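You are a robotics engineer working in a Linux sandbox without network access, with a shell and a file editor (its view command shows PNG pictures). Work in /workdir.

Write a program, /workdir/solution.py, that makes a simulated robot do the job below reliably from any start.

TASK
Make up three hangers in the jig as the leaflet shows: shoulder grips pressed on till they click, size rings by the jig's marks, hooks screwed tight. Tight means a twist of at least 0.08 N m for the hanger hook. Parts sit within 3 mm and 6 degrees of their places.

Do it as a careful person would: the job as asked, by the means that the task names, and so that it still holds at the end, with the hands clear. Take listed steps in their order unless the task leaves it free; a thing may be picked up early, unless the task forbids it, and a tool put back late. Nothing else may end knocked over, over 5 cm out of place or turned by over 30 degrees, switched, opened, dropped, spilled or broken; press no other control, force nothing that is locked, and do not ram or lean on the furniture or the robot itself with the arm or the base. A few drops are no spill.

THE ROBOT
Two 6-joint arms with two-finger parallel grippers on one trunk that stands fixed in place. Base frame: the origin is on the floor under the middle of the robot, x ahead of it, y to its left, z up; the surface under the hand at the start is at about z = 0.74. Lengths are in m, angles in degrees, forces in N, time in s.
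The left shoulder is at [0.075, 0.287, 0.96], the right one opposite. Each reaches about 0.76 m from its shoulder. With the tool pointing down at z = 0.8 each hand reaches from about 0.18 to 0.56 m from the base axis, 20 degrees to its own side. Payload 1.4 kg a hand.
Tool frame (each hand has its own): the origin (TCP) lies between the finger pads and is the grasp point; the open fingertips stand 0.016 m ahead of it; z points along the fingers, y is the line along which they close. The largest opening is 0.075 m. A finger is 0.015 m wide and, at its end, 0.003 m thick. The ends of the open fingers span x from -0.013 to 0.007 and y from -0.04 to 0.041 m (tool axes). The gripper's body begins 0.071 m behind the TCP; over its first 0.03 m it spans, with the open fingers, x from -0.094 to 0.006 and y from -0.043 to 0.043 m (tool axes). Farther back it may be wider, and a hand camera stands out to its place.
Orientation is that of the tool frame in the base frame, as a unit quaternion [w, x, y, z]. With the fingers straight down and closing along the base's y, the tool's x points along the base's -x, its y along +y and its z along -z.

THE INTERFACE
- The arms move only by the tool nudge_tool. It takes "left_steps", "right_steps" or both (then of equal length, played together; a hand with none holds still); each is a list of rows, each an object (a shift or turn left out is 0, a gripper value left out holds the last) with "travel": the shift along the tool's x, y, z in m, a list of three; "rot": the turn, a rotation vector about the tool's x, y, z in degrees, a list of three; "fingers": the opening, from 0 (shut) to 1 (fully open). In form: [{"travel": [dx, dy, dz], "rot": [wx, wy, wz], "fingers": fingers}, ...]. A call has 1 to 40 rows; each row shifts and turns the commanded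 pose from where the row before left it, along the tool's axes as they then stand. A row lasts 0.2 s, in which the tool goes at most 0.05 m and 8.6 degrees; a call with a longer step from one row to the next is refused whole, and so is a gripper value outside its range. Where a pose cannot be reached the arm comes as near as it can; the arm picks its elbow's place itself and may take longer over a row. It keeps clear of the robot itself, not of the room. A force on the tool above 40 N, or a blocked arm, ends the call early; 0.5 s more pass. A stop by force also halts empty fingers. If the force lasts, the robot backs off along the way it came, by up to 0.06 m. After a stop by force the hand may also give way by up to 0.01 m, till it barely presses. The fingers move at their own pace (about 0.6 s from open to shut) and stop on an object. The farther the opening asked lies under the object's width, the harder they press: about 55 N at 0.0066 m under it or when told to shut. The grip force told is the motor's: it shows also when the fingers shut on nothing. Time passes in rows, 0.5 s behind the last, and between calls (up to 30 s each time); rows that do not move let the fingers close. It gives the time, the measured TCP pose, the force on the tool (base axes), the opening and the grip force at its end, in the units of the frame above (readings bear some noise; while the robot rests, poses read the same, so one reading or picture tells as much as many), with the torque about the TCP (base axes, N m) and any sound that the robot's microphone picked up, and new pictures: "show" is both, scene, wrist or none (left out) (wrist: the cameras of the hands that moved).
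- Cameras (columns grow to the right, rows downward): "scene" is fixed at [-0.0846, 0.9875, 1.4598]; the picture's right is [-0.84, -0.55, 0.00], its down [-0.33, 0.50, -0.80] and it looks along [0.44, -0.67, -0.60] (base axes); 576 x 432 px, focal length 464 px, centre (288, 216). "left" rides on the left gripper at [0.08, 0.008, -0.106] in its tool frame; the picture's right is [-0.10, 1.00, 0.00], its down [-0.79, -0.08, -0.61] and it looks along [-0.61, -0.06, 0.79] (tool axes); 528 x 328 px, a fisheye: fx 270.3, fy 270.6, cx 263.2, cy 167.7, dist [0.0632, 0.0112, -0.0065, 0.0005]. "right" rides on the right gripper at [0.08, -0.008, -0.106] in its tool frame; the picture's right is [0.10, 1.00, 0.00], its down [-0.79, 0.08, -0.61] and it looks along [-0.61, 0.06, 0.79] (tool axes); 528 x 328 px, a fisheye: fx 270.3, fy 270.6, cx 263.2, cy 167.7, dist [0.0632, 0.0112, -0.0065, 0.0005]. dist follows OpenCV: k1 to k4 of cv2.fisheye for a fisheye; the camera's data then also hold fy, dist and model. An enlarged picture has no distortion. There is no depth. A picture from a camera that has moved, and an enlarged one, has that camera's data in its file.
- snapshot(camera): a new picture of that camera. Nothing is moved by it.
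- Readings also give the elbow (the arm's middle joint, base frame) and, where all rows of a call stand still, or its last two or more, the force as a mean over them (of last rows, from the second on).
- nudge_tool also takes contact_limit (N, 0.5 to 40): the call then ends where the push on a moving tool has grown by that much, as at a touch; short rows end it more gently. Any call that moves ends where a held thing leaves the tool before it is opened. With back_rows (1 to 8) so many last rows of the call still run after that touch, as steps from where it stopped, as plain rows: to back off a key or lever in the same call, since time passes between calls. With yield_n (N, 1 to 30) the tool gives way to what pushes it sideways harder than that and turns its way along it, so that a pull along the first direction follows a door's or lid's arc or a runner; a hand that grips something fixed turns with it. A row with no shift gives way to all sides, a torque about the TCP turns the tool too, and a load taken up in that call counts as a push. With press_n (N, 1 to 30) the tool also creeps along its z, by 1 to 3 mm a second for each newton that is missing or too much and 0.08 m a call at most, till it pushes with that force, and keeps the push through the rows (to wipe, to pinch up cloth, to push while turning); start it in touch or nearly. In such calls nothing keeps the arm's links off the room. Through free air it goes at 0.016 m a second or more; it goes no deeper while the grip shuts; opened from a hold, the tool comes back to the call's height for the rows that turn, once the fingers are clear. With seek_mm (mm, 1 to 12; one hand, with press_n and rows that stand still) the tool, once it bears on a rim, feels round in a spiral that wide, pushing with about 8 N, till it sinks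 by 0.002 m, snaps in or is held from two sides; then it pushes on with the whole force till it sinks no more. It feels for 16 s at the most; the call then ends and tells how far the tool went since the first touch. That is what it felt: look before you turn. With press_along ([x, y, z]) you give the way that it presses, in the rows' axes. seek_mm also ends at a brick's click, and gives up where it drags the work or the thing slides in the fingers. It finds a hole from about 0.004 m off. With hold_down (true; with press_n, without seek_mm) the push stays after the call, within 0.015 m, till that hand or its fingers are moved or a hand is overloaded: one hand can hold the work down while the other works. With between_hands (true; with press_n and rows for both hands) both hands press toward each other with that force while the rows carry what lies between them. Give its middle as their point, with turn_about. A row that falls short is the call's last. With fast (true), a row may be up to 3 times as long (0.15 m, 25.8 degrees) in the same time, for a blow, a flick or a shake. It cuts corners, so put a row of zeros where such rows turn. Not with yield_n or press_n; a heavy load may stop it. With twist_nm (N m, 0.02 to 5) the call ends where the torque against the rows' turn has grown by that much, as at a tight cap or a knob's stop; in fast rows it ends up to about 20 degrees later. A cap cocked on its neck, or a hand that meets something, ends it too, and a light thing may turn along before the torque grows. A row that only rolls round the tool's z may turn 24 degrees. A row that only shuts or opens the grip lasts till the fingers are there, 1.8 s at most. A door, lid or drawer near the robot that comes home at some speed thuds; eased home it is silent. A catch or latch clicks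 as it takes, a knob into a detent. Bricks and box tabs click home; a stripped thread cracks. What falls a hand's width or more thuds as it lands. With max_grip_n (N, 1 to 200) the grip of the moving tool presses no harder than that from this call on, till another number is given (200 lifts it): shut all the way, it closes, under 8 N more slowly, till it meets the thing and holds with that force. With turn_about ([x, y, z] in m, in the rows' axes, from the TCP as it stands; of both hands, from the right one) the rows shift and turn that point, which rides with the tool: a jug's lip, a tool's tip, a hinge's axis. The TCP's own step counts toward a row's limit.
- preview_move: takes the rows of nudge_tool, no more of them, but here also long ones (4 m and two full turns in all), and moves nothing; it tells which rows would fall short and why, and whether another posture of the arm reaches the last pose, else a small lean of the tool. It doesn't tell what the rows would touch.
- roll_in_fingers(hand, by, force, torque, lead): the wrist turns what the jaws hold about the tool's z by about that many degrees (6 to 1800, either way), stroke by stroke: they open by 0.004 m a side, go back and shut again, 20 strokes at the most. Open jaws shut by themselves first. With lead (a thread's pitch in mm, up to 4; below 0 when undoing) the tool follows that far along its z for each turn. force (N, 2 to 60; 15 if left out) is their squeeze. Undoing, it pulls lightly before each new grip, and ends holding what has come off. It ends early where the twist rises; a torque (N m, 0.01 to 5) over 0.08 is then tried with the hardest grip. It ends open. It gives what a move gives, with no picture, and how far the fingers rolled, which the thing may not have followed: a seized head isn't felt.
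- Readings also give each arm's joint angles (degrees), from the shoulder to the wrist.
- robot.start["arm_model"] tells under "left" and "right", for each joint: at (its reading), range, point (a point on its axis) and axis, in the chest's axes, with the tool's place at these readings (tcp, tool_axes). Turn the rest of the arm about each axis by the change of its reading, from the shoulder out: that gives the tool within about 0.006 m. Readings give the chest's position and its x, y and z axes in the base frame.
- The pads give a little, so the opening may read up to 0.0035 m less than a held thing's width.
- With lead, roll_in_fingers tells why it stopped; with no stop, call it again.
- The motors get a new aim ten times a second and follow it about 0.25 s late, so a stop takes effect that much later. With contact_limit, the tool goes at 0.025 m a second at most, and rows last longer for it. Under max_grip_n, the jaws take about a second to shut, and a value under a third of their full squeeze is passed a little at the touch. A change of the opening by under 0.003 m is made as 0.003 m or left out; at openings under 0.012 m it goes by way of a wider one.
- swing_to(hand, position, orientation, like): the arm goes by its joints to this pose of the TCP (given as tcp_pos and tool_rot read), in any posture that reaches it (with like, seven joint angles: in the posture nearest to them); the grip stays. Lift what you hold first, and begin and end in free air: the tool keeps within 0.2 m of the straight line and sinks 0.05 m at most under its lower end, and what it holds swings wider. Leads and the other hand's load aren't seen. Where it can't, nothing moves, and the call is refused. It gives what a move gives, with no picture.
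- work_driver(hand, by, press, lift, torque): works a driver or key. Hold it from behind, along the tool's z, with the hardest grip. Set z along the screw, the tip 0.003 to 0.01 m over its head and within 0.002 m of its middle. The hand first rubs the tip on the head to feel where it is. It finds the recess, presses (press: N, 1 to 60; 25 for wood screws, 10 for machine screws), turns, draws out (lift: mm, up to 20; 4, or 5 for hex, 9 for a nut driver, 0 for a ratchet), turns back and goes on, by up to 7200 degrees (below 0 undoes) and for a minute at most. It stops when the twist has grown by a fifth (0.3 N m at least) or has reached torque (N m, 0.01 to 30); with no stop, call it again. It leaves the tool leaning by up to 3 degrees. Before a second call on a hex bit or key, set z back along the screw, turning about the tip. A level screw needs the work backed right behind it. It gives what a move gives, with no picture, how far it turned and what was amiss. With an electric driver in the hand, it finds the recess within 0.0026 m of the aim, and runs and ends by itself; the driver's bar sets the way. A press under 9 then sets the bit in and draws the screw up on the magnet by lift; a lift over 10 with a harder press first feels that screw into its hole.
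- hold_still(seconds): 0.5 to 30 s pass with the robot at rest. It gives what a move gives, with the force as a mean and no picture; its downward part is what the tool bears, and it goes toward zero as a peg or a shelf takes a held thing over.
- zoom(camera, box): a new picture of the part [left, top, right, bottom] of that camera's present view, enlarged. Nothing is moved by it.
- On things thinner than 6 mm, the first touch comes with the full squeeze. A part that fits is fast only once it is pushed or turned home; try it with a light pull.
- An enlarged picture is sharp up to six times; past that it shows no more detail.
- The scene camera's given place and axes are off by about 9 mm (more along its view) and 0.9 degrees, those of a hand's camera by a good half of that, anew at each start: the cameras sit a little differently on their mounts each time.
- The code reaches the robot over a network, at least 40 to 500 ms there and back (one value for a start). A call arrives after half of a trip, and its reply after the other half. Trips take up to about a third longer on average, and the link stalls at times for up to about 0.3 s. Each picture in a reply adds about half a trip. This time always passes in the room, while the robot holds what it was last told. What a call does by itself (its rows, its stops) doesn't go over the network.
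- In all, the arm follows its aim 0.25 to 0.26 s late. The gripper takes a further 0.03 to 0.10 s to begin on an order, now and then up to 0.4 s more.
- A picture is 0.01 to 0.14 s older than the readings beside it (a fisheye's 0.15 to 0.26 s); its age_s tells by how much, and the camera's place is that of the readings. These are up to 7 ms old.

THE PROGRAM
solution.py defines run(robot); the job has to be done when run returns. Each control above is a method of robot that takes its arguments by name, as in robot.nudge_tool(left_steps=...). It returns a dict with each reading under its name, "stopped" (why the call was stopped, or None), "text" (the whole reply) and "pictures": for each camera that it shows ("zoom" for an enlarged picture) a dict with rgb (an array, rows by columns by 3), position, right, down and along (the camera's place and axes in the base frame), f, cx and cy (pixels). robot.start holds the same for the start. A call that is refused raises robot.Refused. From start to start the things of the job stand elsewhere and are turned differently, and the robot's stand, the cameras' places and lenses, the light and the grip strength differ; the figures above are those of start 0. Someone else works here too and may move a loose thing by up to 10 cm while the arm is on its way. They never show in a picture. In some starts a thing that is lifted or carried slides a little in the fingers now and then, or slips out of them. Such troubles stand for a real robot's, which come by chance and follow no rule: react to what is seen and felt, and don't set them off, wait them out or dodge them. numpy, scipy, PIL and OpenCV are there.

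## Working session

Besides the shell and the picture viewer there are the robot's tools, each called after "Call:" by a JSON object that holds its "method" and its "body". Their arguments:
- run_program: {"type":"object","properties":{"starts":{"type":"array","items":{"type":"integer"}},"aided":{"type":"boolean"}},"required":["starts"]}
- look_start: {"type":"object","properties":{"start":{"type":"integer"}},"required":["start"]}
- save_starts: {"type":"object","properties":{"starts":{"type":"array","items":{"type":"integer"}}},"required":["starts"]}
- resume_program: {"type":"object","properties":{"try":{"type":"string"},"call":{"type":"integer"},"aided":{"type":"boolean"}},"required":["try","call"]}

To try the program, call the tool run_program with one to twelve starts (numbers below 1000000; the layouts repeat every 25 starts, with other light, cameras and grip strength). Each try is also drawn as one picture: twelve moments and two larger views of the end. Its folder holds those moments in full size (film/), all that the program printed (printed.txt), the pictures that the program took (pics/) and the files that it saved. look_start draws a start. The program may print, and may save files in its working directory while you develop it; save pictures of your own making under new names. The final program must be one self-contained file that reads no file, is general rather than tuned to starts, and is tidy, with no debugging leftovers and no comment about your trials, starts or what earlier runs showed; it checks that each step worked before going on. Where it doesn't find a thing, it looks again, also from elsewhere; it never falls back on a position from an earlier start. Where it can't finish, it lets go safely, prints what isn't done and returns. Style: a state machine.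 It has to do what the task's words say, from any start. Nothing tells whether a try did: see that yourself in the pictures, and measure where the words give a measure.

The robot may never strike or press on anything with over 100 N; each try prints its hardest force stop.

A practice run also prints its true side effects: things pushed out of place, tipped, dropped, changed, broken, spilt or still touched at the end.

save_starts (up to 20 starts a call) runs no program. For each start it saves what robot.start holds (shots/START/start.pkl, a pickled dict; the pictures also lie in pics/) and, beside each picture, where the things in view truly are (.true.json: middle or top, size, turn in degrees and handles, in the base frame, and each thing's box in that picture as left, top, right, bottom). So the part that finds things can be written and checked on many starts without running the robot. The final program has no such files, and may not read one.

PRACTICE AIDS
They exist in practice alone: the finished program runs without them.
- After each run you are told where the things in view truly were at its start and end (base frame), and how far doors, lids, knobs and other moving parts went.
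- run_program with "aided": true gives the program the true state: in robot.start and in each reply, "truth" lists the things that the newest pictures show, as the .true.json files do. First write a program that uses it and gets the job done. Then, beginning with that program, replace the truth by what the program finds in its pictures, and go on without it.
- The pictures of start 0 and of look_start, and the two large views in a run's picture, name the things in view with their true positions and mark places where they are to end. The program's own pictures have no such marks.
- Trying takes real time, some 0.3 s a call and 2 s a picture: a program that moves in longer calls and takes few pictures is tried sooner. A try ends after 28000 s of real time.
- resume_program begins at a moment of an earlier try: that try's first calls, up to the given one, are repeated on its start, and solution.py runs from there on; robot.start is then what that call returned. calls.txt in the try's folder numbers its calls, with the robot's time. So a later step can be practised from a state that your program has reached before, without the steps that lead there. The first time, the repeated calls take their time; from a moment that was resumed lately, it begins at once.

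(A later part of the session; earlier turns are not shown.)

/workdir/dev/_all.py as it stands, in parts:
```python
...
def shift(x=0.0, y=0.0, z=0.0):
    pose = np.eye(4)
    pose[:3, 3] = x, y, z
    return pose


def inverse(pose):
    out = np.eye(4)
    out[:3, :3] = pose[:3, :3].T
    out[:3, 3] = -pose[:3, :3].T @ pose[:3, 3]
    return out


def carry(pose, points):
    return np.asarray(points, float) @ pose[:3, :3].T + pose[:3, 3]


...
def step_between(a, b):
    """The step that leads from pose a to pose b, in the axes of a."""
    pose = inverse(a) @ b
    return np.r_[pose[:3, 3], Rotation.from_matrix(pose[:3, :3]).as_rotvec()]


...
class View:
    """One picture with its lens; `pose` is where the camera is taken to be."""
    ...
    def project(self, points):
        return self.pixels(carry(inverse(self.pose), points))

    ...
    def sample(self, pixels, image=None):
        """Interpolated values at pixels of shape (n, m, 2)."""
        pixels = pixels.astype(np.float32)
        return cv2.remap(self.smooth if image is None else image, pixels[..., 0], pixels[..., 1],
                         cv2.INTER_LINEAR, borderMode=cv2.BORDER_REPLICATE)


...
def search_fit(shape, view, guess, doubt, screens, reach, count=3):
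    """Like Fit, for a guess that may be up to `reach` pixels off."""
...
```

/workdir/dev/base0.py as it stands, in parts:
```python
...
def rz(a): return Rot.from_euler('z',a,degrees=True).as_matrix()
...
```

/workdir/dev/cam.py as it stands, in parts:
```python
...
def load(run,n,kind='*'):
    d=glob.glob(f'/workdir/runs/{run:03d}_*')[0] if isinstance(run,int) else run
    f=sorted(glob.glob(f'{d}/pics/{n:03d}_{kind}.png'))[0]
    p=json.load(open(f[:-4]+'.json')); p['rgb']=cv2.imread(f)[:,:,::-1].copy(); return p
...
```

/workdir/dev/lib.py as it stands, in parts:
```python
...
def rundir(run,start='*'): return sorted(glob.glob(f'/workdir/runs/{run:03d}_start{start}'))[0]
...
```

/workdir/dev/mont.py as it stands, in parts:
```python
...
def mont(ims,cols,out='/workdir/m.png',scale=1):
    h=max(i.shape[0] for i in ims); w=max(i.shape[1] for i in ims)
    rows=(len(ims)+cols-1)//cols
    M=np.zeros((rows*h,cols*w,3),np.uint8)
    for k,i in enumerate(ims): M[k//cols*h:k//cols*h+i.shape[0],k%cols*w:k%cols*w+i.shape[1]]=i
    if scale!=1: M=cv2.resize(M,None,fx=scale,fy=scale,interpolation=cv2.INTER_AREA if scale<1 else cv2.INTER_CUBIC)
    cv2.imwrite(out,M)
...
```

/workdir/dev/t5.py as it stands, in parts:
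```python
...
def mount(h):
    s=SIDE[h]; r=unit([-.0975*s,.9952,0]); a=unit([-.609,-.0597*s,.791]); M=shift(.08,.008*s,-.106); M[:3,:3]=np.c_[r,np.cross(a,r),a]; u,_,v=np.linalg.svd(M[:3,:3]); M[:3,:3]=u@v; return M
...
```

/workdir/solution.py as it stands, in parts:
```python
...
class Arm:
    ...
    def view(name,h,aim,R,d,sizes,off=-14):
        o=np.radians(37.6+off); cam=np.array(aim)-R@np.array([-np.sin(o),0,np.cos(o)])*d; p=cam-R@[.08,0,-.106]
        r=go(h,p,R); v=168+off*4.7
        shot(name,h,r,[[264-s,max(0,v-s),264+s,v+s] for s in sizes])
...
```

```bash
cd /workdir && cat dev/lib.py dev/mont.py dev/t5.py dev/t7.py dev/base0.py dev/kin0.py dev/t11.py dev/t14.py; cat solution.py | tail -80
```

```text
import glob,json,pickle,sys,time
_src=''.join(open(f).read() for f in sorted(glob.glob('/workdir/src/[a-y]_*.py')))
exec(compile(_src,'/workdir/dev/_all.py','exec')); open('/workdir/dev/_all.py','w').write(_src)
from mont import mont
np.set_printoptions(precision=2,suppress=True,linewidth=200)
def rundir(run,start='*'): return sorted(glob.glob(f'/workdir/runs/{run:03d}_start{start}'))[0]
def loadpic(run,n,kind='*',start='*'):
    f=sorted(glob.glob(f'{rundir(run,start)}/pics/{n:03d}_{kind}.png'))[0]
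    p=json.load(open(f[:-4]+'.json')); p['rgb']=cv2.imread(f)[:,:,::-1].copy(); return p
def overlay(view,items,s=1,screens=(),im=None,col=(0,255,0)):
    if im is None: im=cv2.resize(view.rgb[:,:,::-1],None,fx=s,fy=s,interpolation=cv2.INTER_CUBIC)
    for shape,pose in items:
        P=carry(pose,shape.outline(carry(inverse(pose),view.pose[:3,3]))[0]); P=P[unhidden(view,P,screens)]
        uv=np.round((view.project(P)+.5)*s-.5).astype(int); im[uv[:,1],uv[:,0]]=col
    return im
def wire(view,corners,im,s=1,col=(0,200,255)):
    H=ConvexHull(corners)
    for i,(tri,nb) in enumerate(zip(H.simplices,H.neighbors)):
        for k in range(3):
            if H.equations[i,:3]@H.equations[nb[k],:3]<0.999:
                a,b=corners[np.delete(tri,k)]; uv=(view.project(a+(b-a)*np.linspace(0,1,12)[:,None])+.5)*s-.5
                cv2.polylines(im,[np.round(uv.clip(-5000,5000)).astype(np.int32)],False,col,1)
    return im
import cv2,sys,glob,numpy as np
def mont(ims,cols,out='/workdir/m.png',scale=1):
    h=max(i.shape[0] for i in ims); w=max(i.shape[1] for i in ims)
    rows=(len(ims)+cols-1)//cols
    M=np.zeros((rows*h,cols*w,3),np.uint8)
    for k,i in enumerate(ims): M[k//cols*h:k//cols*h+i.shape[0],k%cols*w:k%cols*w+i.shape[1]]=i
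    if scale!=1: M=cv2.resize(M,None,fx=scale,fy=scale,interpolation=cv2.INTER_AREA if scale<1 else cv2.INTER_CUBIC)
    cv2.imwrite(out,M)
if __name__=='__main__':
    run=glob.glob(f'/workdir/runs/{int(sys.argv[1]):03d}_*')[0]; cols=int(sys.argv[2]); ims=[]
    for a in sys.argv[3:]:
        for f in sorted(glob.glob(f'{run}/pics/{int(a):03d}_*.png')):
            im=cv2.imread(f); cv2.putText(im,a,(4,16),0,0.55,(0,255,255),2); ims.append(im)
    mont(ims,cols)
from lib import *
from scipy.optimize import least_squares
def fing(gap):
    out=[]
    for s in(-1,1):
        g=gap/2/MM
        out.append(np.array([(8,g-1,17),(-14,g-1,17),(8,g+4,17),(-14,g+4,17),(8,g-1,-71),(-90,g-1,-71),(8,g+33,-71),(-90,g+33,-71)])*[1,s,1]*MM)
    return Shape(out+[block(-94,8,-70,70,-100,-62)])
F=fing(.075)
def mount(h):
    s=SIDE[h]; r=unit([-.0975*s,.9952,0]); a=unit([-.609,-.0597*s,.791]); M=shift(.08,.008*s,-.106); M[:3,:3]=np.c_[r,np.cross(a,r),a]; u,_,v=np.linalg.svd(M[:3,:3]); M[:3,:3]=u@v; return M
def rpose(r,h):
    q=r[h+'_tool_rot']; P=shift(*r[h+'_tcp_pos']); P[:3,:3]=Rotation.from_quat([*q[1:],q[0]]).as_matrix(); return P
if __name__=='__main__':
  for st,J0 in((0,(.446,.22)),(1,(.61,.075))):
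    J,data=pickle.load(open(rundir(5,st)+'/cal.pkl','rb')); jig=shift(*J0,.74); ims=[]; out=[]
    for h in('left','right'):
        obs=[]; x=np.zeros(6); t0=time.time()
        for d in data:
            if d['hand']!=h: continue
            v=View(d['fish']); z=View(d['zoom']); q=joints_for(v.pose@inverse(mount(h)),h)
            v.pose=z.pose=forward(q+x,h)@mount(h); scr=[(F,forward(q+x,h))]
            f=search_fit(JIG,v,jig,[.05]*3+[.1]*3,scr,45 if len(obs)<4 else 20,5)
            f=Fit(JIG,[v],jig,[.05]*3+[.1]*3,scr,(3,2,2),f.pose)
            g=Fit(JIG,[z],jig,[.05]*3+[.1]*3,scr,(4,2,2),f.pose)
            C=inverse(f.pose)@v.pose; Cz=inverse(g.pose)@v.pose; e=step_between(C,Cz)
            print(st,h,round(f.support,2),f.count,round(g.support,2),e[:3]/MM,e[3:]/DEG,x) if len(obs)%6==0 or f.support<.5 else 0
            if f.support>.5:
                obs.append((q,C)); out.append(dict(hand=h,q=q,qa=d['qa'],cmd=d['cmd'],qr=np.delete(d['r'][h+'_joint angles'],2),tool=rpose(d['r'],h),C=C,Cz=Cz,I=f.information,Iz=g.information,sup=(f.support,g.support)))
                x=least_squares(lambda x:np.r_[np.concatenate([step_between(jig@C,forward(q+x,h)@mount(h))/[.006,.006,.006,.01,.01,.01] for q,C in obs]),x/2],x).x
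            if len(ims)<6 and (f.support<.5 or len(obs)%12==0): ims.append(wire(v,carry(scr[0][1],F.solids[0].corners),overlay(v,[(JIG,f.pose)],1,scr)))
        print(time.time()-t0)
    pickle.dump(out,open(f'cal{st}.pkl','wb'))
    if st==0: mont(ims,3)
from t5 import *
U=np.array([MM,MM,MM,DEG,DEG,DEG])
def torque(q,h):
    L=link_poses(q,h); out=np.zeros(6)
    for k,m,c in((1,1.3,(0,0,.13)),(2,1.0,(-.04,0,.12)),(3,.45,(0,0,.05)),(4,.4,(0,0,.02)),(5,.7,(-.04,0,-.09))):
        Jc=jacobian(q,h,carry(L[k],c))[2]/DEG; Jc[k+1:]=0; out+=-9.81*m*Jc
    return out
def adj(T):
    R=T[:3,:3]; p=T[:3,3]; return np.block([[R,np.cross(p,R.T).T],[np.zeros((3,3)),R]])
def run(st,J0,terms,show=False):
    out=[o for o in pickle.load(open(f'cal{st}.pkl','rb')) if o['sup'][0]>.7]
    for o in out: o['q']=o['qr']; o['tau']=torque(o['q'],o['hand']); o['dir']=np.tanh((o['qr']-o['qa'])/2)
    sig=np.r_[.05,.05,2,1e-2,np.tile(np.ravel([[3]*6,[5,5,5,.6,.6,.6],[2]*6,[1]*6,[2]*6,[3,3,3,.5,.5,.5],[1]*6,[1]*6]),2)]; x=np.zeros(len(sig))
    for it in range(5):
        jig=shift(J0[0]+x[0],J0[1]+x[1],.74+x[3])@rz(x[2]); X=x[4:].reshape(2,-1,6); A=[];E=[];Q=[]
        for o in out:
            h=o['hand']; k=int(h=='right'); y=X[k]; s=(o['q']-[0,40,70,50,90,0])/50
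            fe={0:np.ones(6),2:o['tau']*('g' in terms),3:o['dir']*('b' in terms),4:s*('s' in terms),6:s*s*('2' in terms),7:np.tanh(o['tau']/.05)*('p' in terms)}
            q=o['q']+sum(y[i]*v for i,v in fe.items()); B=shift(*arm_base(h))@from_step(y[5]*U)@shift(*-arm_base(h))
            T=B@forward(q,h); C=T@from_step(y[1]*U); M=jig@o['Cz']@inverse(mount(h))
            a=np.zeros((6,2,8,6)); R=T[:3,:3].T; Jq=np.kron(np.eye(2),R)@jacobian(q,h)
            for i,v in fe.items(): a[:,k,i]=Jq*v
            a[:,k,1]=np.diag(U); a[:,k,5]=adj(inverse(T)@shift(*arm_base(h)))*U*('l' in terms)
            aj=-adj(inverse(T)@jig)[:,[0,1,5,2]]*[1,1,DEG,1]
            A.append(np.c_[aj,a.reshape(6,-1)]/U[:,None]); E.append(step_between(C,M)/U); Q.append(np.linalg.solve(Jq,step_between(C,M)))
        W=np.array([1,1,1,5,5,5]); A_=(np.array(A)*W[:,None]).reshape(-1,len(x)); e=(np.array(E)*W).ravel()
        x+=np.linalg.solve(A_.T@A_+np.diag(sig**-2.),A_.T@e-x/sig**2)
    print(st,terms,'rms',np.std(E,0),'jq',np.std(Q,0),'jig',(J0+x[:2])*1000,x[2].round(2),(x[3]*1000).round(1))
    if show:
        for n,row in zip(['off','mount','g','b','s','base','2','p'],x[4:].reshape(2,-1,6).transpose(1,0,2).reshape(-1,12)):
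            if row.any(): print('   ',n,row)
    return out,np.array(Q)
if __name__=='__main__':
  for st,J0 in((0,(.446,.22)),(1,(.61,.075))):
    for terms in ('','g','s','gs','gp','gsp','gspb','gsp2','gspl'): run(st,J0,terms,terms in('gp','gsp'))
import numpy as np, cv2, pickle, time
from scipy.spatial.transform import Rotation as Rot
def qR(q): return Rot.from_quat([q[1],q[2],q[3],q[0]]).as_matrix()
def Rq(R):
    x,y,z,w=Rot.from_matrix(R).as_quat(); return [float(w),float(x),float(y),float(z)]
def rz(a): return Rot.from_euler('z',a,degrees=True).as_matrix()
def ry(a): return Rot.from_euler('y',a,degrees=True).as_matrix()
def rx(a): return Rot.from_euler('x',a,degrees=True).as_matrix()
DOWN=np.diag([-1.,1,-1])
def ori(yaw=0,tilt=0): return rz(yaw)@ry(-tilt)@DOWN
LOG=[]
class Arm:
    def __init__(s,robot,side):
        s.r=robot; s.side=side; s.last=robot.start
        s.p=np.array(robot.start[side+'_tcp_pos']); s.R=qR(robot.start[side+'_tool_rot'])
    def pos(s): return np.array(s.last[s.side+'_tcp_pos'])
    def rot(s): return qR(s.last[s.side+'_tool_rot'])
    def rows(s,p,R,step=0.04,ang=7,n=1):
        w=Rot.from_matrix(s.R.T@R).as_rotvec(); d=np.array(p)-s.p
        n=max(n,int(np.ceil(np.linalg.norm(d)/step)),int(np.ceil(np.degrees(np.linalg.norm(w))/ang)))
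        out=[]
        for i in range(n):
            Ri=s.R@Rot.from_rotvec(w*i/n).as_matrix()
            out.append({'travel':(Ri.T@d/n).tolist(),'rot':np.degrees(w/n).tolist()})
        s.p=np.array(p,float); s.R=R
        return out
    def call(s,rows,**k):
        s.last=s.r.nudge_tool(**{s.side+'_steps':rows},**k); s.show(); return s.last
    def show(s):
        r=s.last; h=s.side
        e=np.degrees(Rot.from_matrix(s.rot()@s.R.T).as_rotvec())
        print(h,'t',r['clock'],'pos',r[h+'_tcp_pos'],'err',np.round((s.pos()-s.p)*1000,1),np.round(e,1),'F',r[h+'_force'],r[h+'_ft_torque'],'gap',r[h+'_finger_gap'],r[h+'_grasp_force'],'q',r[h+'_joint angles'],r['stopped'] or '',{k:v for k,v in r.items() if 'sound' in k or 'heard' in k} or '')
    def move(s,p,R=None,step=0.04,ang=7,n=1,**k):
        return s.call(s.rows(p,s.R if R is None else R,step,ang,n)+[{}],**k)
    def swing(s,p,R,**k):
        s.last=s.r.swing_to(hand=s.side,position=list(map(float,p)),orientation=Rq(R),**k); s.p=np.array(p,float); s.R=R; s.show(); return s.last
    def fingers(s,f,**k): return s.call([{'fingers':f}],**k)
    def snap(s):
        r=s.r.snapshot(camera=s.side); LOG.append((r,s.last)); return r
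    def zoom(s,box):
        r=s.r.zoom(camera=s.side,box=box); LOG.append((r,s.last)); return r
def dump(name='log.pkl'): pickle.dump(LOG,open(name,'wb'))
SIGN={'left':1,'right':-1}
LO=np.array([-148,-88,2,-88,2,-118.]); HI=np.array([173,118,175,88,178,118.])
def fk(q,side):
    s=SIGN[side]
    M=rz(-s*q[0]); p=np.array([.06,.3*s,0.96])+M@[.02,0,0]
    M=M@ry(q[1]); p=p+M@[0,0,.264]
    M=M@ry(q[2]); p=p+M@[-.06,0,.245]
    M=M@ry(q[3]); p=p+M@[0,0,.0739]
    M=M@rx(-s*(q[4]-90)); p=p+M@[0,0,.1663]
    M=M@rz(-s*q[5]); p=p+M@[.044,0,0]
    return p,M
def ik(p,R,side):
    s=SIGN[side]; w=np.asarray(p)-R@[.044,0,.1663]-[.06,.3*s,.96]
    h=np.degrees(np.arctan2(w[1],w[0])); A=rz(-h)@R; z=A[:,2]
    pitch=np.degrees(np.arctan2(z[0],z[2]))%360; side_=np.degrees(np.arcsin(np.clip(-z[1],-1,1)))
    B=(ry(pitch)@rx(side_)).T@A; roll=np.degrees(np.arctan2(B[1,0],B[0,0]))
    x=np.hypot(w[0],w[1])-.02-.0739*np.sin(np.radians(pitch)); y=w[2]-.0739*np.cos(np.radians(pitch))
    l2=np.hypot(.06,.245); c=(x*x+y*y-.264**2-l2**2)/(2*.264*l2)
    if abs(c)>1: return None
    e=np.arccos(c); q2=np.degrees(np.arctan2(x,y)-np.arctan2(l2*np.sin(e),.264+l2*c)); q3=np.degrees(e+np.arctan2(.06,.245))
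    return np.array([-s*h,q2,q3,pitch-q2-q3,90-s*side_,-s*roll])
def okq(q,m=3): return q is not None and (q>LO+m).all() and (q<HI-m).all() and q[2]>25
def getq(r,side): return np.delete(r[side+'_joint angles'],2)
def getq2(r,side): return ik(np.array(r[side+'_tcp_pos']),qR(r[side+'_tool_rot']),side)
def jmove(a,q,still=1,deg=5,**k):
    q0=ik(a.p,a.R,a.side); n=max(1,int(np.ceil(abs(q-q0).max()/deg))); rows=[]
    for i in range(n): rows+=a.rows(*fk(q0+(q-q0)*(i+1)/n,a.side),0.048,8.4)
    rows+=[{}]*still
    while rows:
        a.last=a.r.nudge_tool(**{a.side+'_steps':rows[:40]},**k); rows=rows[40:]
        if a.last['stopped'] or 'short' in a.last['text']: print(a.last['text'][:300])
    return a.last
from lib import *
D=pickle.load(open(rundir(6)+'/close.pkl','rb')); print([(i,d['name'],len(d['pics'])) for i,d in enumerate(D)])
g=lambda i,k:D[i]['pics'][k]['rgb'][:,:,::-1]
mont([g(1,1),g(2,1),g(3,1),g(4,1),g(5,1),g(6,1),g(7,1),g(8,1),g(8,2)],3)
mont([g(9,1),g(11,1),g(12,1),g(13,1),g(14,1),g(15,1)],3,'/workdir/m2.png')
from t7 import *
def run2(st,J0,terms,fixj=False):
    out=[o for o in pickle.load(open(f'cal{st}.pkl','rb')) if o['sup'][0]>.7]
    for o in out: o['q']=o['qr']; o['tau']=torque(o['q'],o['hand']); o['dir']=np.tanh((o['qr']-o['qa'])/2)
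    sig=np.r_[[1e-3,1e-3,.3,3e-4] if fixj else [.05,.05,2,1e-2],np.tile(np.ravel([[3]*6,[9,9,9,.6,.6,.6],[.5]*6,[.2]*6,[20]*6,[20,20,20,1,1,1] if fixj else [2,2,2,1,1,1],[20]*6,[1]*6]),2)]; x=np.zeros(len(sig))
    for it in range(5):
        jig=shift(J0[0]+x[0],J0[1]+x[1],.74+x[3])@rz(x[2]); X=x[4:].reshape(2,-1,6); A=[];E=[]
        for o in out:
            h=o['hand']; k=int(h=='right'); y=X[k]
            fe={0:np.ones(6),2:o['tau']*[0,0,0,1,1,0],3:o['dir'],7:np.tanh(o['tau']/.05)*[0,0,0,1,1,0]}
            q=o['q']+sum(y[i]*v for i,v in fe.items()); B=shift(*arm_base(h))@from_step(y[5]*U)@shift(*-arm_base(h))
            L=link_poses(q,h); dirs=np.array([L[0][:3,0],L[0][:3,1],L[1][:3,2],L[2][:3,2],L[3][:3,2],L[3][:3,0]]).T*MM*('k' in terms)
            T=B@shift(*dirs@y[4])@L[5]; C=T@from_step(y[1]*U); M=jig@o['Cz']@inverse(mount(h))
            a=np.zeros((6,2,8,6)); R=T[:3,:3].T; Jq=np.kron(np.eye(2),R)@jacobian(q,h)
            for i,v in fe.items(): a[:,k,i]=Jq*v
            a[:3,k,4]=R@dirs
            a[:,k,1]=np.diag(U); a[:,k,5]=adj(inverse(T)@shift(*arm_base(h)))*U*([1,1,1,1,1,1] if 'l' in terms else [0,0,0,1,1,0] if 't' in terms else 0)
            aj=-adj(inverse(T)@jig)[:,[0,1,5,2]]*[1,1,DEG,1]
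            A.append(np.c_[aj,a.reshape(6,-1)]/U[:,None]); E.append(step_between(C,M)/U)
        W=np.array([2,2,2,10,10,10]); A_=(np.array(A)*W[:,None]).reshape(-1,len(x)); e=(np.array(E)*W).ravel()
        x+=np.linalg.solve(A_.T@A_+np.diag(sig**-2.),A_.T@e-x/sig**2)
    print(st,terms,'rms',np.std(E,0),'jig',(J0+x[:2])*1000,x[2].round(2),(x[3]*1000).round(1))
    for n,row in zip(['off','mount','g','b','len','base','2','p'],x[4:].reshape(2,-1,6).transpose(1,0,2).reshape(-1,12)):
        if row.any() and n in('off','mount','len','base'): print('   ',n,row)
for st,J0 in((0,(.4455,.22)),(1,(.61,.075))):
    run2(st,J0,'kt')
        return s.call(s.rows(p,s.R if R is None else R,step,ang,n)+[{}],**k)
    def swing(s,p,R,**k):
        s.last=s.r.swing_to(hand=s.side,position=list(map(float,p)),orientation=Rq(R),**k); s.p=np.array(p,float); s.R=R; s.show(); return s.last
    def fingers(s,f,**k): return s.call([{'fingers':f}],**k)
    def snap(s):
        r=s.r.snapshot(camera=s.side); LOG.append((r,s.last)); return r
    def zoom(s,box):
        r=s.r.zoom(camera=s.side,box=box); LOG.append((r,s.last)); return r
def dump(name='log.pkl'): pickle.dump(LOG,open(name,'wb'))
SIGN={'left':1,'right':-1}
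LO=np.array([-148,-88,2,-88,2,-118.]); HI=np.array([173,118,175,88,178,118.])
def fk(q,side):
    s=SIGN[side]
    M=rz(-s*q[0]); p=np.array([.06,.3*s,0.96])+M@[.02,0,0]
    M=M@ry(q[1]); p=p+M@[0,0,.264]
    M=M@ry(q[2]); p=p+M@[-.06,0,.245]
    M=M@ry(q[3]); p=p+M@[0,0,.0739]
    M=M@rx(-s*(q[4]-90)); p=p+M@[0,0,.1663]
    M=M@rz(-s*q[5]); p=p+M@[.044,0,0]
    return p,M
def ik(p,R,side):
    s=SIGN[side]; w=np.asarray(p)-R@[.044,0,.1663]-[.06,.3*s,.96]
    h=np.degrees(np.arctan2(w[1],w[0])); A=rz(-h)@R; z=A[:,2]
    pitch=np.degrees(np.arctan2(z[0],z[2]))%360; side_=np.degrees(np.arcsin(np.clip(-z[1],-1,1)))
    B=(ry(pitch)@rx(side_)).T@A; roll=np.degrees(np.arctan2(B[1,0],B[0,0]))
    x=np.hypot(w[0],w[1])-.02-.0739*np.sin(np.radians(pitch)); y=w[2]-.0739*np.cos(np.radians(pitch))
    l2=np.hypot(.06,.245); c=(x*x+y*y-.264**2-l2**2)/(2*.264*l2)
    if abs(c)>1: return None
    e=np.arccos(c); q2=np.degrees(np.arctan2(x,y)-np.arctan2(l2*np.sin(e),.264+l2*c)); q3=np.degrees(e+np.arctan2(.06,.245))
    return np.array([-s*h,q2,q3,pitch-q2-q3,90-s*side_,-s*roll])
def okq(q,m=3): return q is not None and (q>LO+m).all() and (q<HI-m).all() and q[2]>25
def getq(r,side): return np.delete(r[side+'_joint angles'],2)
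def getq2(r,side): return ik(np.array(r[side+'_tcp_pos']),qR(r[side+'_tool_rot']),side)
def jmove(a,q,still=1,deg=5,**k):
    q0=ik(a.p,a.R,a.side); n=max(1,int(np.ceil(abs(q-q0).max()/deg))); rows=[]
    for i in range(n): rows+=a.rows(*fk(q0+(q-q0)*(i+1)/n,a.side),0.048,8.4)
    rows+=[{}]*still
    while rows:
        a.last=a.r.nudge_tool(**{a.side+'_steps':rows[:40]},**k); rows=rows[40:]
        if a.last['stopped'] or 'short' in a.last['text']: print(a.last['text'][:300])
    return a.last
def run(robot):
    np.set_printoptions(precision=2,suppress=True,linewidth=200)
    A={h:Arm(robot,h) for h in('left','right')}; data=[]
    for h in A: A[h].swing([0.3,SIGN[h]*0.4,1.0],ori(0,5))
    def go(h,p,R):
        q=ik(p,R,h); assert okq(q,1),(h,p,q); jmove(A[h],q,still=0,deg=6); return robot.hold_still(seconds=1.5)
    def shot(name,h,r,boxes):
        data.append(dict(name=name,hand=h,r={k:v for k,v in r.items() if k!='text'},pics=[robot.snapshot(camera=h)['pictures'][h]]+[robot.zoom(camera=h,box=b)['pictures']['zoom'] for b in boxes]))
    def view(name,h,aim,R,d,sizes,off=-14):
        o=np.radians(37.6+off); cam=np.array(aim)-R@np.array([-np.sin(o),0,np.cos(o)])*d; p=cam-R@[.08,0,-.106]
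        r=go(h,p,R); v=168+off*4.7
        shot(name,h,r,[[264-s,max(0,v-s),264+s,v+s] for s in sizes])
    view('jig','left',[.44,.22,.76],ori(0,0),.35,[150],0)
    view('bar','left',[.41,.49,.75],ori(-90,-20),.33,[200,60])
    view('barend','left',[.27,.47,.75],ori(0,-15),.19,[70])
    view('stud','left',[.43,.53,.75],ori(0,-10),.19,[70])
    go('left',[.33,.3,.9],ori(0,0))
    view('grip','left',[.312,.183,.75],ori(-32,-5),.19,[60])
    go('left',[.33,.3,.9],ori(0,0))
    view('gripend','left',[.263,.311,.75],ori(-79,25),.21,[60])
    go('left',[.3,.4,1.0],ori(0,0))
    view('ring','right',[.319,-.21,.75],ori(0,-5),.19,[60])
    view('ringside','right',[.319,-.21,.75],ori(80,25),.21,[60])
    go('right',[.3,-.3,.95],ori(0,0))
    view('hook','right',[.43,-.218,.80],ori(0,35),.22,[90,50])
    go('right',[.3,-.3,.95],ori(0,0))
    for f in(1,.5,0):
        A['right'].fingers(f); r=robot.hold_still(seconds=1); shot('own','right',r,[[150,100,380,328],[150,100,250,200],[210,100,310,200],[280,100,380,200]])
    A['right'].fingers(1)
    go('right',[.33,-.15,1.0],ori(90,40))
    for yaw,f in((0,1),(-90,1),(-90,0),(60,0)):
        A['left'].fingers(f); r=go('left',[.33,.08,.97],ori(yaw,0)); shot('other','right',r,[[130,0,400,270]])
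    L=A['left']; go('left',[.33,.3,.9],ori(0,0)); go('left',[.45,.22,.79],ori(0,0))
    for z in np.arange(.78,.66,-.008):
        r=L.move([.45,.22,z],step=.002); print('   ',ik(L.p,L.R,'left')-getq(r,'left'))
        if r['stopped']: print(r['text'][:400]); break
    print(robot.preview_move(left_steps=[{'travel':[0,0,-.1]},{'travel':[-.5,0,0]}])['text'])
    L.move(L.p+[0,0,.15])
    pickle.dump(data,open('close.pkl','wb'))
```

View /workdir/start0/pics/000_scene.png

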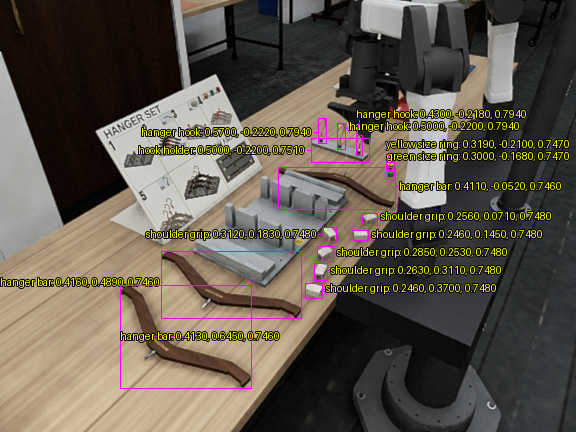

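```bash
cd /workdir/dev && rm -f ../m.png && python3 t11.py && cat ../shots/0/pics/000_scene.true.json | head -c 2500; ls ../shots/0 ../shots/0/pics; ls ../runs/002_start0/pics | head -60; ls ../runs/003_start0/pics | grep png
```

```text
[(0, 'jig', 2), (1, 'bar', 3), (2, 'barend', 2), (3, 'stud', 2), (4, 'grip', 2), (5, 'gripend', 2), (6, 'ring', 2), (7, 'ringside', 2), (8, 'hook', 3), (9, 'own', 5), (10, 'own', 5), (11, 'own', 5), (12, 'other', 2), (13, 'other', 2), (14, 'other', 2), (15, 'other', 2)]
{"time_s": 0.0, "things": [{"name": "hanger bar", "centre": [0.416, 0.489, 0.746], "size": [0.36, 0.012, 0.099], "yaw": -177.0, "tilt": 90, "foot_top_z": [0.74, 0.752], "box": [161, 251, 301, 318]}, {"name": "red size ring", "centre": [0.272, -0.26, 0.747], "size": [0.02, 0.019, 0.014], "yaw": -74.0, "tilt": 0, "foot_top_z": [0.74, 0.754]}, {"name": "hanger bar", "centre": [0.413, 0.645, 0.746], "size": [0.36, 0.012, 0.099], "yaw": 174.0, "tilt": 90, "foot_top_z": [0.74, 0.752], "box": [120, 285, 251, 388]}, {"name": "green size ring", "centre": [0.3, -0.168, 0.747], "size": [0.02, 0.019, 0.014], "yaw": 92.0, "tilt": 0, "foot_top_z": [0.74, 0.754], "box": [387, 170, 394, 177]}, {"name": "hanger bar", "centre": [0.411, -0.052, 0.746], "size": [0.36, 0.012, 0.099], "yaw": 3.0, "tilt": 90, "foot_top_z": [0.74, 0.752], "box": [278, 167, 395, 209]}, {"name": "yellow size ring", "centre": [0.319, -0.21, 0.747], "size": [0.02, 0.019, 0.014], "yaw": -114.0, "tilt": 0, "foot_top_z": [0.74, 0.754], "box": [386, 162, 394, 170]}, {"name": "hanger hook", "centre": [0.57, -0.222, 0.794], "size": [0.049, 0.012, 0.084], "yaw": -92.0, "tilt": 0, "foot_top_z": [0.752, 0.836], "box": [318, 118, 326, 143]}, {"name": "shoulder grip", "centre": [0.246, 0.37, 0.748], "size": [0.032, 0.021, 0.016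], "yaw": -170.0, "tilt": 0, "foot_top_z": [0.74, 0.756], "box": [305, 283, 322, 298]}, {"name": "shoulder grip", "centre": [0.263, 0.311, 0.748], "size": [0.032, 0.021, 0.016], "yaw": 101.0, "tilt": 0, "foot_top_z": [0.74, 0.756], "box": [314, 263, 327, 280]}, {"name": "hanger hook", "centre": [0.5, -0.22, 0.794], "size": [0.049, 0.012, 0.084], "yaw": -92.0, "tilt": 0, "foot_top_z": [0.752, 0.836], "box": [337, 123, 345, 149]}, {"name": "shoulder grip", "centre": [0.285, 0.253, 0.748], "size": [0.032, 0.021, 0.016], "yaw": -109.0, "tilt": 0, "foot_top_z": [0.74, 0.756], "box": [317, 246, 333, 261]}, {"name": "shoulder grip", "centre": [0.246, 0.145, 0.748], "size": [0.032, 0.021, 0.016], "yaw": -146.0, "tilt": 0, "foot_top_z": [0.74, 0.756], "box": [353, 230, 368, 240]}, {"name": "hanger hook", "centre": [0.43, -0.218, 0.794], "size": [0.049, 0.012, 0.084], "yaw": -92.0, "tilt": 0, "foot_top_z": [0.752, 0.836], "box": [356, 135, 362, 155]}, {"name": "shoulder grip", "centre": [0.312, 0.183, 0.748], "size": [0.032, 0.021, 0.016], "yaw": 148.0, "tilt": 0, "foot_top_z": [0.74, 0.756], "box": [323, 227, 336, 241]}, {"name": "shoulder grip", "centre": [0.256, 0.071, 0.748], "size": [0.032, 0.../shots/0:
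pics
start.pkl

../shots/0/pics:
000_left.json
000_left.png
000_left.true.json
000_right.json
000_right.png
000_right.true.json
000_scene.json
000_scene.png
000_scene.true.json
000_left.json
000_left.png
000_right.json
000_right.png
000_scene.json
000_scene.png
001_zoom.json
001_zoom.png
002_zoom.json
002_zoom.png
003_zoom.json
003_zoom.png
004_zoom.json
004_zoom.png
005_zoom.json
005_zoom.png
006_zoom.json
006_zoom.png
007_zoom.json
007_zoom.png
008_zoom.json
008_zoom.png
009_zoom.json
009_zoom.png
010_zoom.json
010_zoom.png
011_zoom.json
011_zoom.png
000_left.png
000_right.png
000_scene.png
002_left.png
003_zoom.png
005_left.png
006_zoom.png
009_left.png
010_zoom.png
012_left.png
013_zoom.png
016_left.png
017_zoom.png
019_left.png
020_zoom.png
023_left.png
024_zoom.png
026_left.png
027_zoom.png
031_right.png
032_zoom.png
034_right.png
035_zoom.png
036_zoom.png
037_zoom.png
```

View /workdir/m.png

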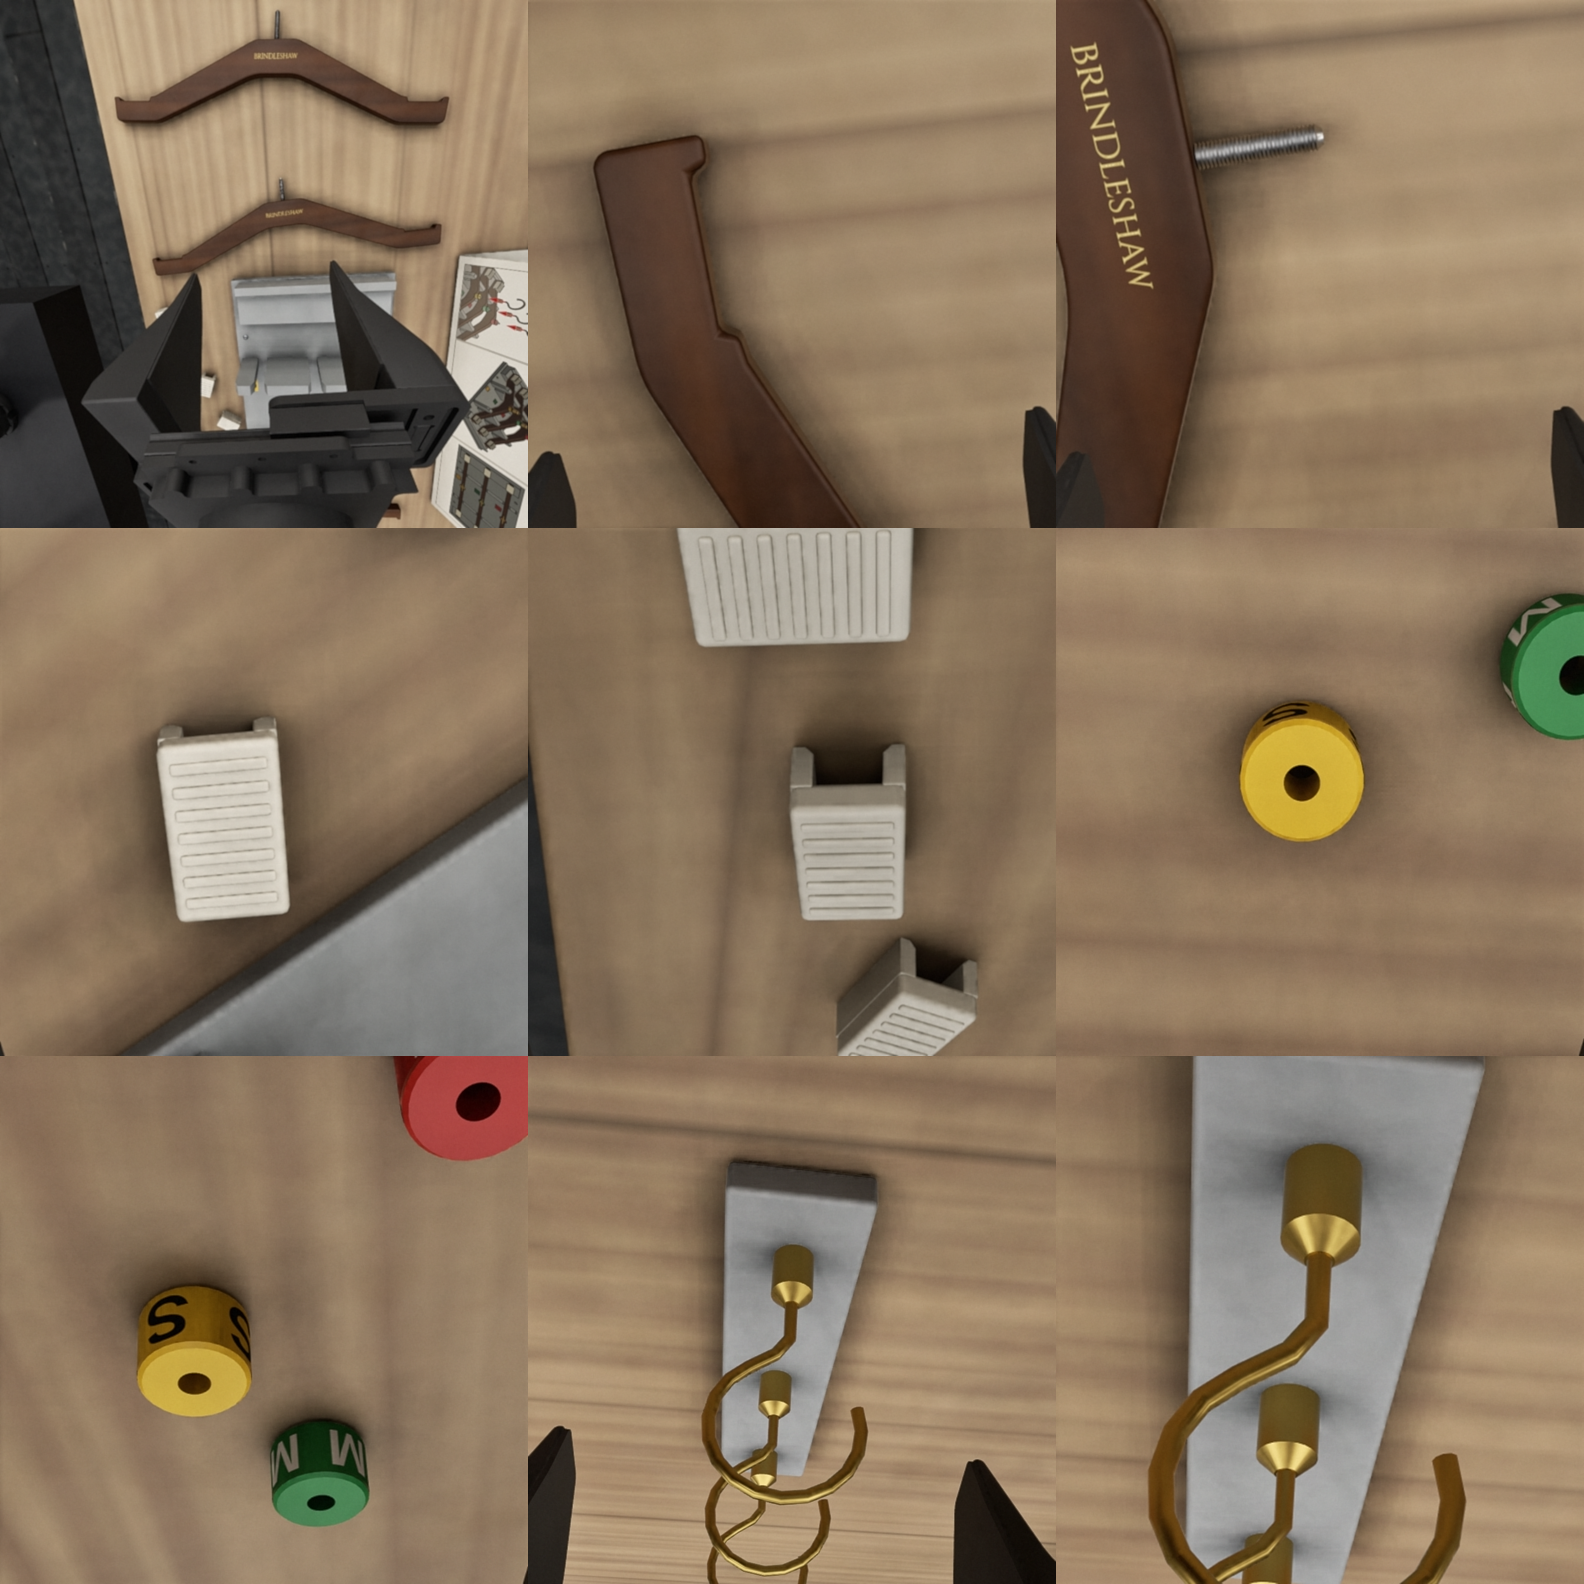

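```bash
cd /workdir/dev && rm -f ../m.png && python3 -c "
from lib import *
ims=[]
for i in range(12):
    s=pickle.load(open(f'../shots/{i}/start.pkl','rb'))
    ims.append(s['pictures']['left']['rgb'][:,:,::-1]); 
print(s.keys()); print(s['pictures']['left'].keys())
mont(ims,3)
"; cat ../tab.py
```

```text
dict_keys(['stopped', 'text', 'clock', 'left_tcp_pos', 'left_tool_rot', 'left_force', 'left_ft_torque', 'left_finger_gap', 'left_grasp_force', 'left_joint angles', 'left_elbow', 'right_tcp_pos', 'right_tool_rot', 'right_force', 'right_ft_torque', 'right_finger_gap', 'right_grasp_force', 'right_joint angles', 'right_elbow', 'chest position', 'chest axes', 'pictures', 'arm_model'])
dict_keys(['position', 'right', 'down', 'along', 'f', 'cx', 'cy', 'fy', 'dist', 'model', 'age_s', 'rgb'])
import json,glob,pickle
for i in range(12):
    th={}
    for f in glob.glob(f'shots/{i}/pics/*.true.json'):
        for t in json.load(open(f))['things']:
            th[(t['name'],tuple(t['centre']))]=t
    d=pickle.load(open(f'shots/{i}/start.pkl','rb'))
    print(i,'L',d['left_tcp_pos'],'R',d['right_tcp_pos'],'chest',d['chest position'],d['chest axes'][0],'cam',d['pictures']['scene']['position'],d['pictures']['scene']['f'],d['pictures']['left']['f'])
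    s=''
    for k in sorted(th):
        t=th[k]
        if t['name'] in('hanger bar','hook holder') or i<0: s+=f" {t['name'][-6:]}{t['centre'][:2]}{t['yaw']:.0f}/{t['tilt']}"
    print('   ',s)
    print('    ',set(k[0] for k in th)-{'hanger bar','hook holder','shoulder grip','hanger hook','red size ring','green size ring','yellow size ring'}, set((t['name'][-4:],tuple(t['size'])) for t in th.values()) if i<2 else '')
    print('    grips',[(*t['centre'][:2],t['yaw']) for t in th.values() if 'grip' in t['name']])
    print('    rings',[(*t['centre'][:3],) for t in th.values() if 'ring' in t['name']],'hooks',[(*t['centre'][:2],t['yaw']) for t in th.values() if 'hanger hook' in t['name']])
```

View /workdir/m.png

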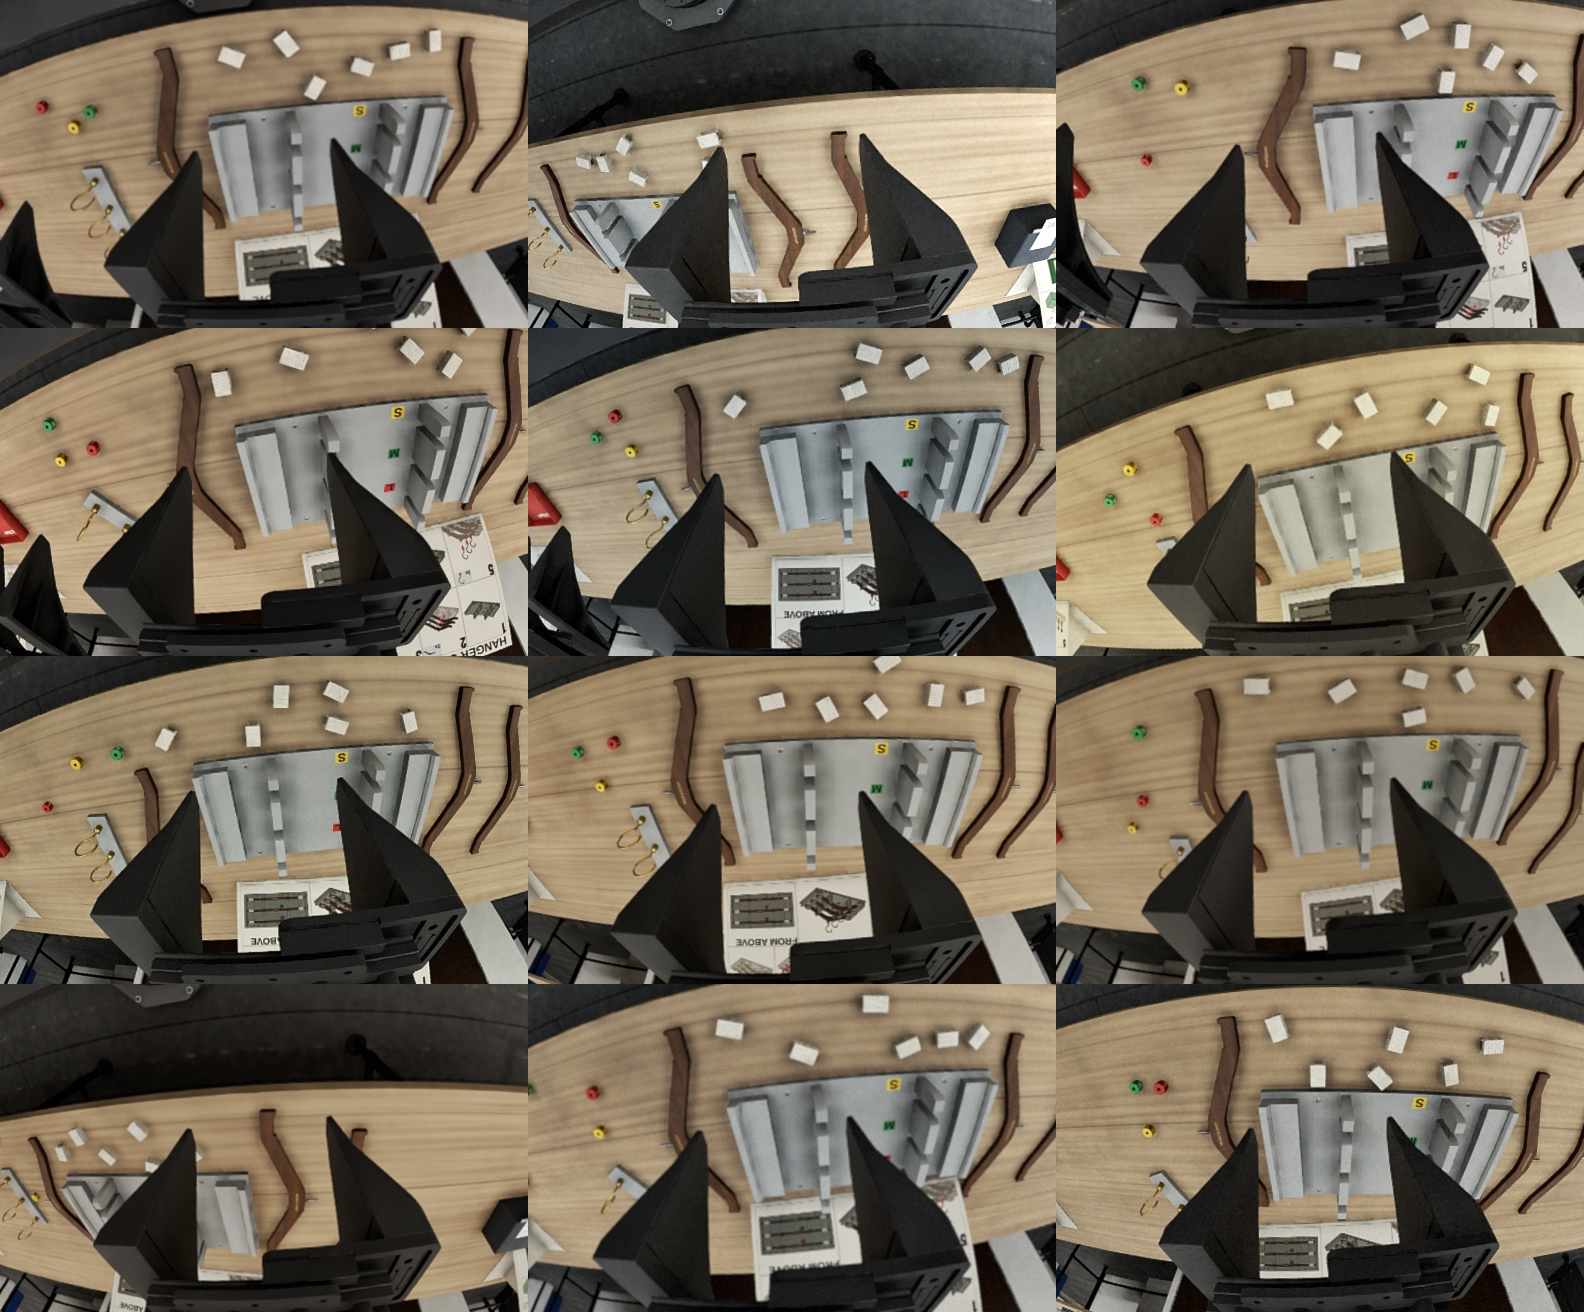

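```bash
cd /workdir/dev && rm -f ../m.png && cat > t16.py <<'EOF'
from t5 import *
D=pickle.load(open(rundir(6)+'/close.pkl','rb'))
jig=shift(.4457,.2187,.74)
d=D[1]; v=View(d['pics'][0]); z=View(d['pics'][1]); z2=View(d['pics'][2])
scr=[(F,v.pose@inverse(mount('left')))]
f=search_fit(JIG,v,jig,[.05]*3+[.1]*3,scr,45,5); print(f.support,f.count)
g=Fit(JIG,[z],jig,[.05]*3+[.1]*3,scr,(4,2,2),f.pose); print(g.support,g.count)
C=jig@inverse(g.pose)@v.pose; print(step_between(v.pose,C)/np.r_[[MM]*3,[DEG]*3])
z.pose=z2.pose=C
def rect(view,pose,x0,x1,y0,y1,s):
    X,Y=np.meshgrid(np.arange(x0,x1,1/s),np.arange(y1,y0,-1/s))
    im=view.sample(view.project(carry(pose,np.stack([X,Y,0*X],-1)*MM)),view.rgb)[:,:,::-1].copy()
    return im
def grid(im,x0,x1,y0,y1,s,step=10):
    for x in range(int(np.ceil(x0/step))*step,x1,step):
        for y in range(int(np.ceil(y0/step))*step,y1,step): cv2.drawMarker(im,(int(round((x-x0)*s)),int(round((y1-y)*s))),(255,255,0),0,5,1)
        cv2.putText(im,str(x),(int((x-x0)*s)-8,12),0,.35,(0,0,0))
    for y in range(int(np.ceil(y0/step))*step,y1,step): cv2.putText(im,str(y),(2,int((y1-y)*s)+4),0,.35,(0,0,0))
    return im
if __name__=='__main__':
    ims=[]
    for c,yaw in(((.416,.489),3),((.413,.645),-6)):
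        P=shift(*c,.752)@rz(yaw)@shift(0,-.0495)
        ims.append(grid(rect(z,P,-195,195,-15,110,4),-195,195,-15,110,4))
    mont(ims,1)
EOF
python3 t16.py
```

```text
0.7223047400894089 700
0.6481091190464089 700
[ 3.66 -1.53 -4.36  0.24 -2.06 -1.68]
```

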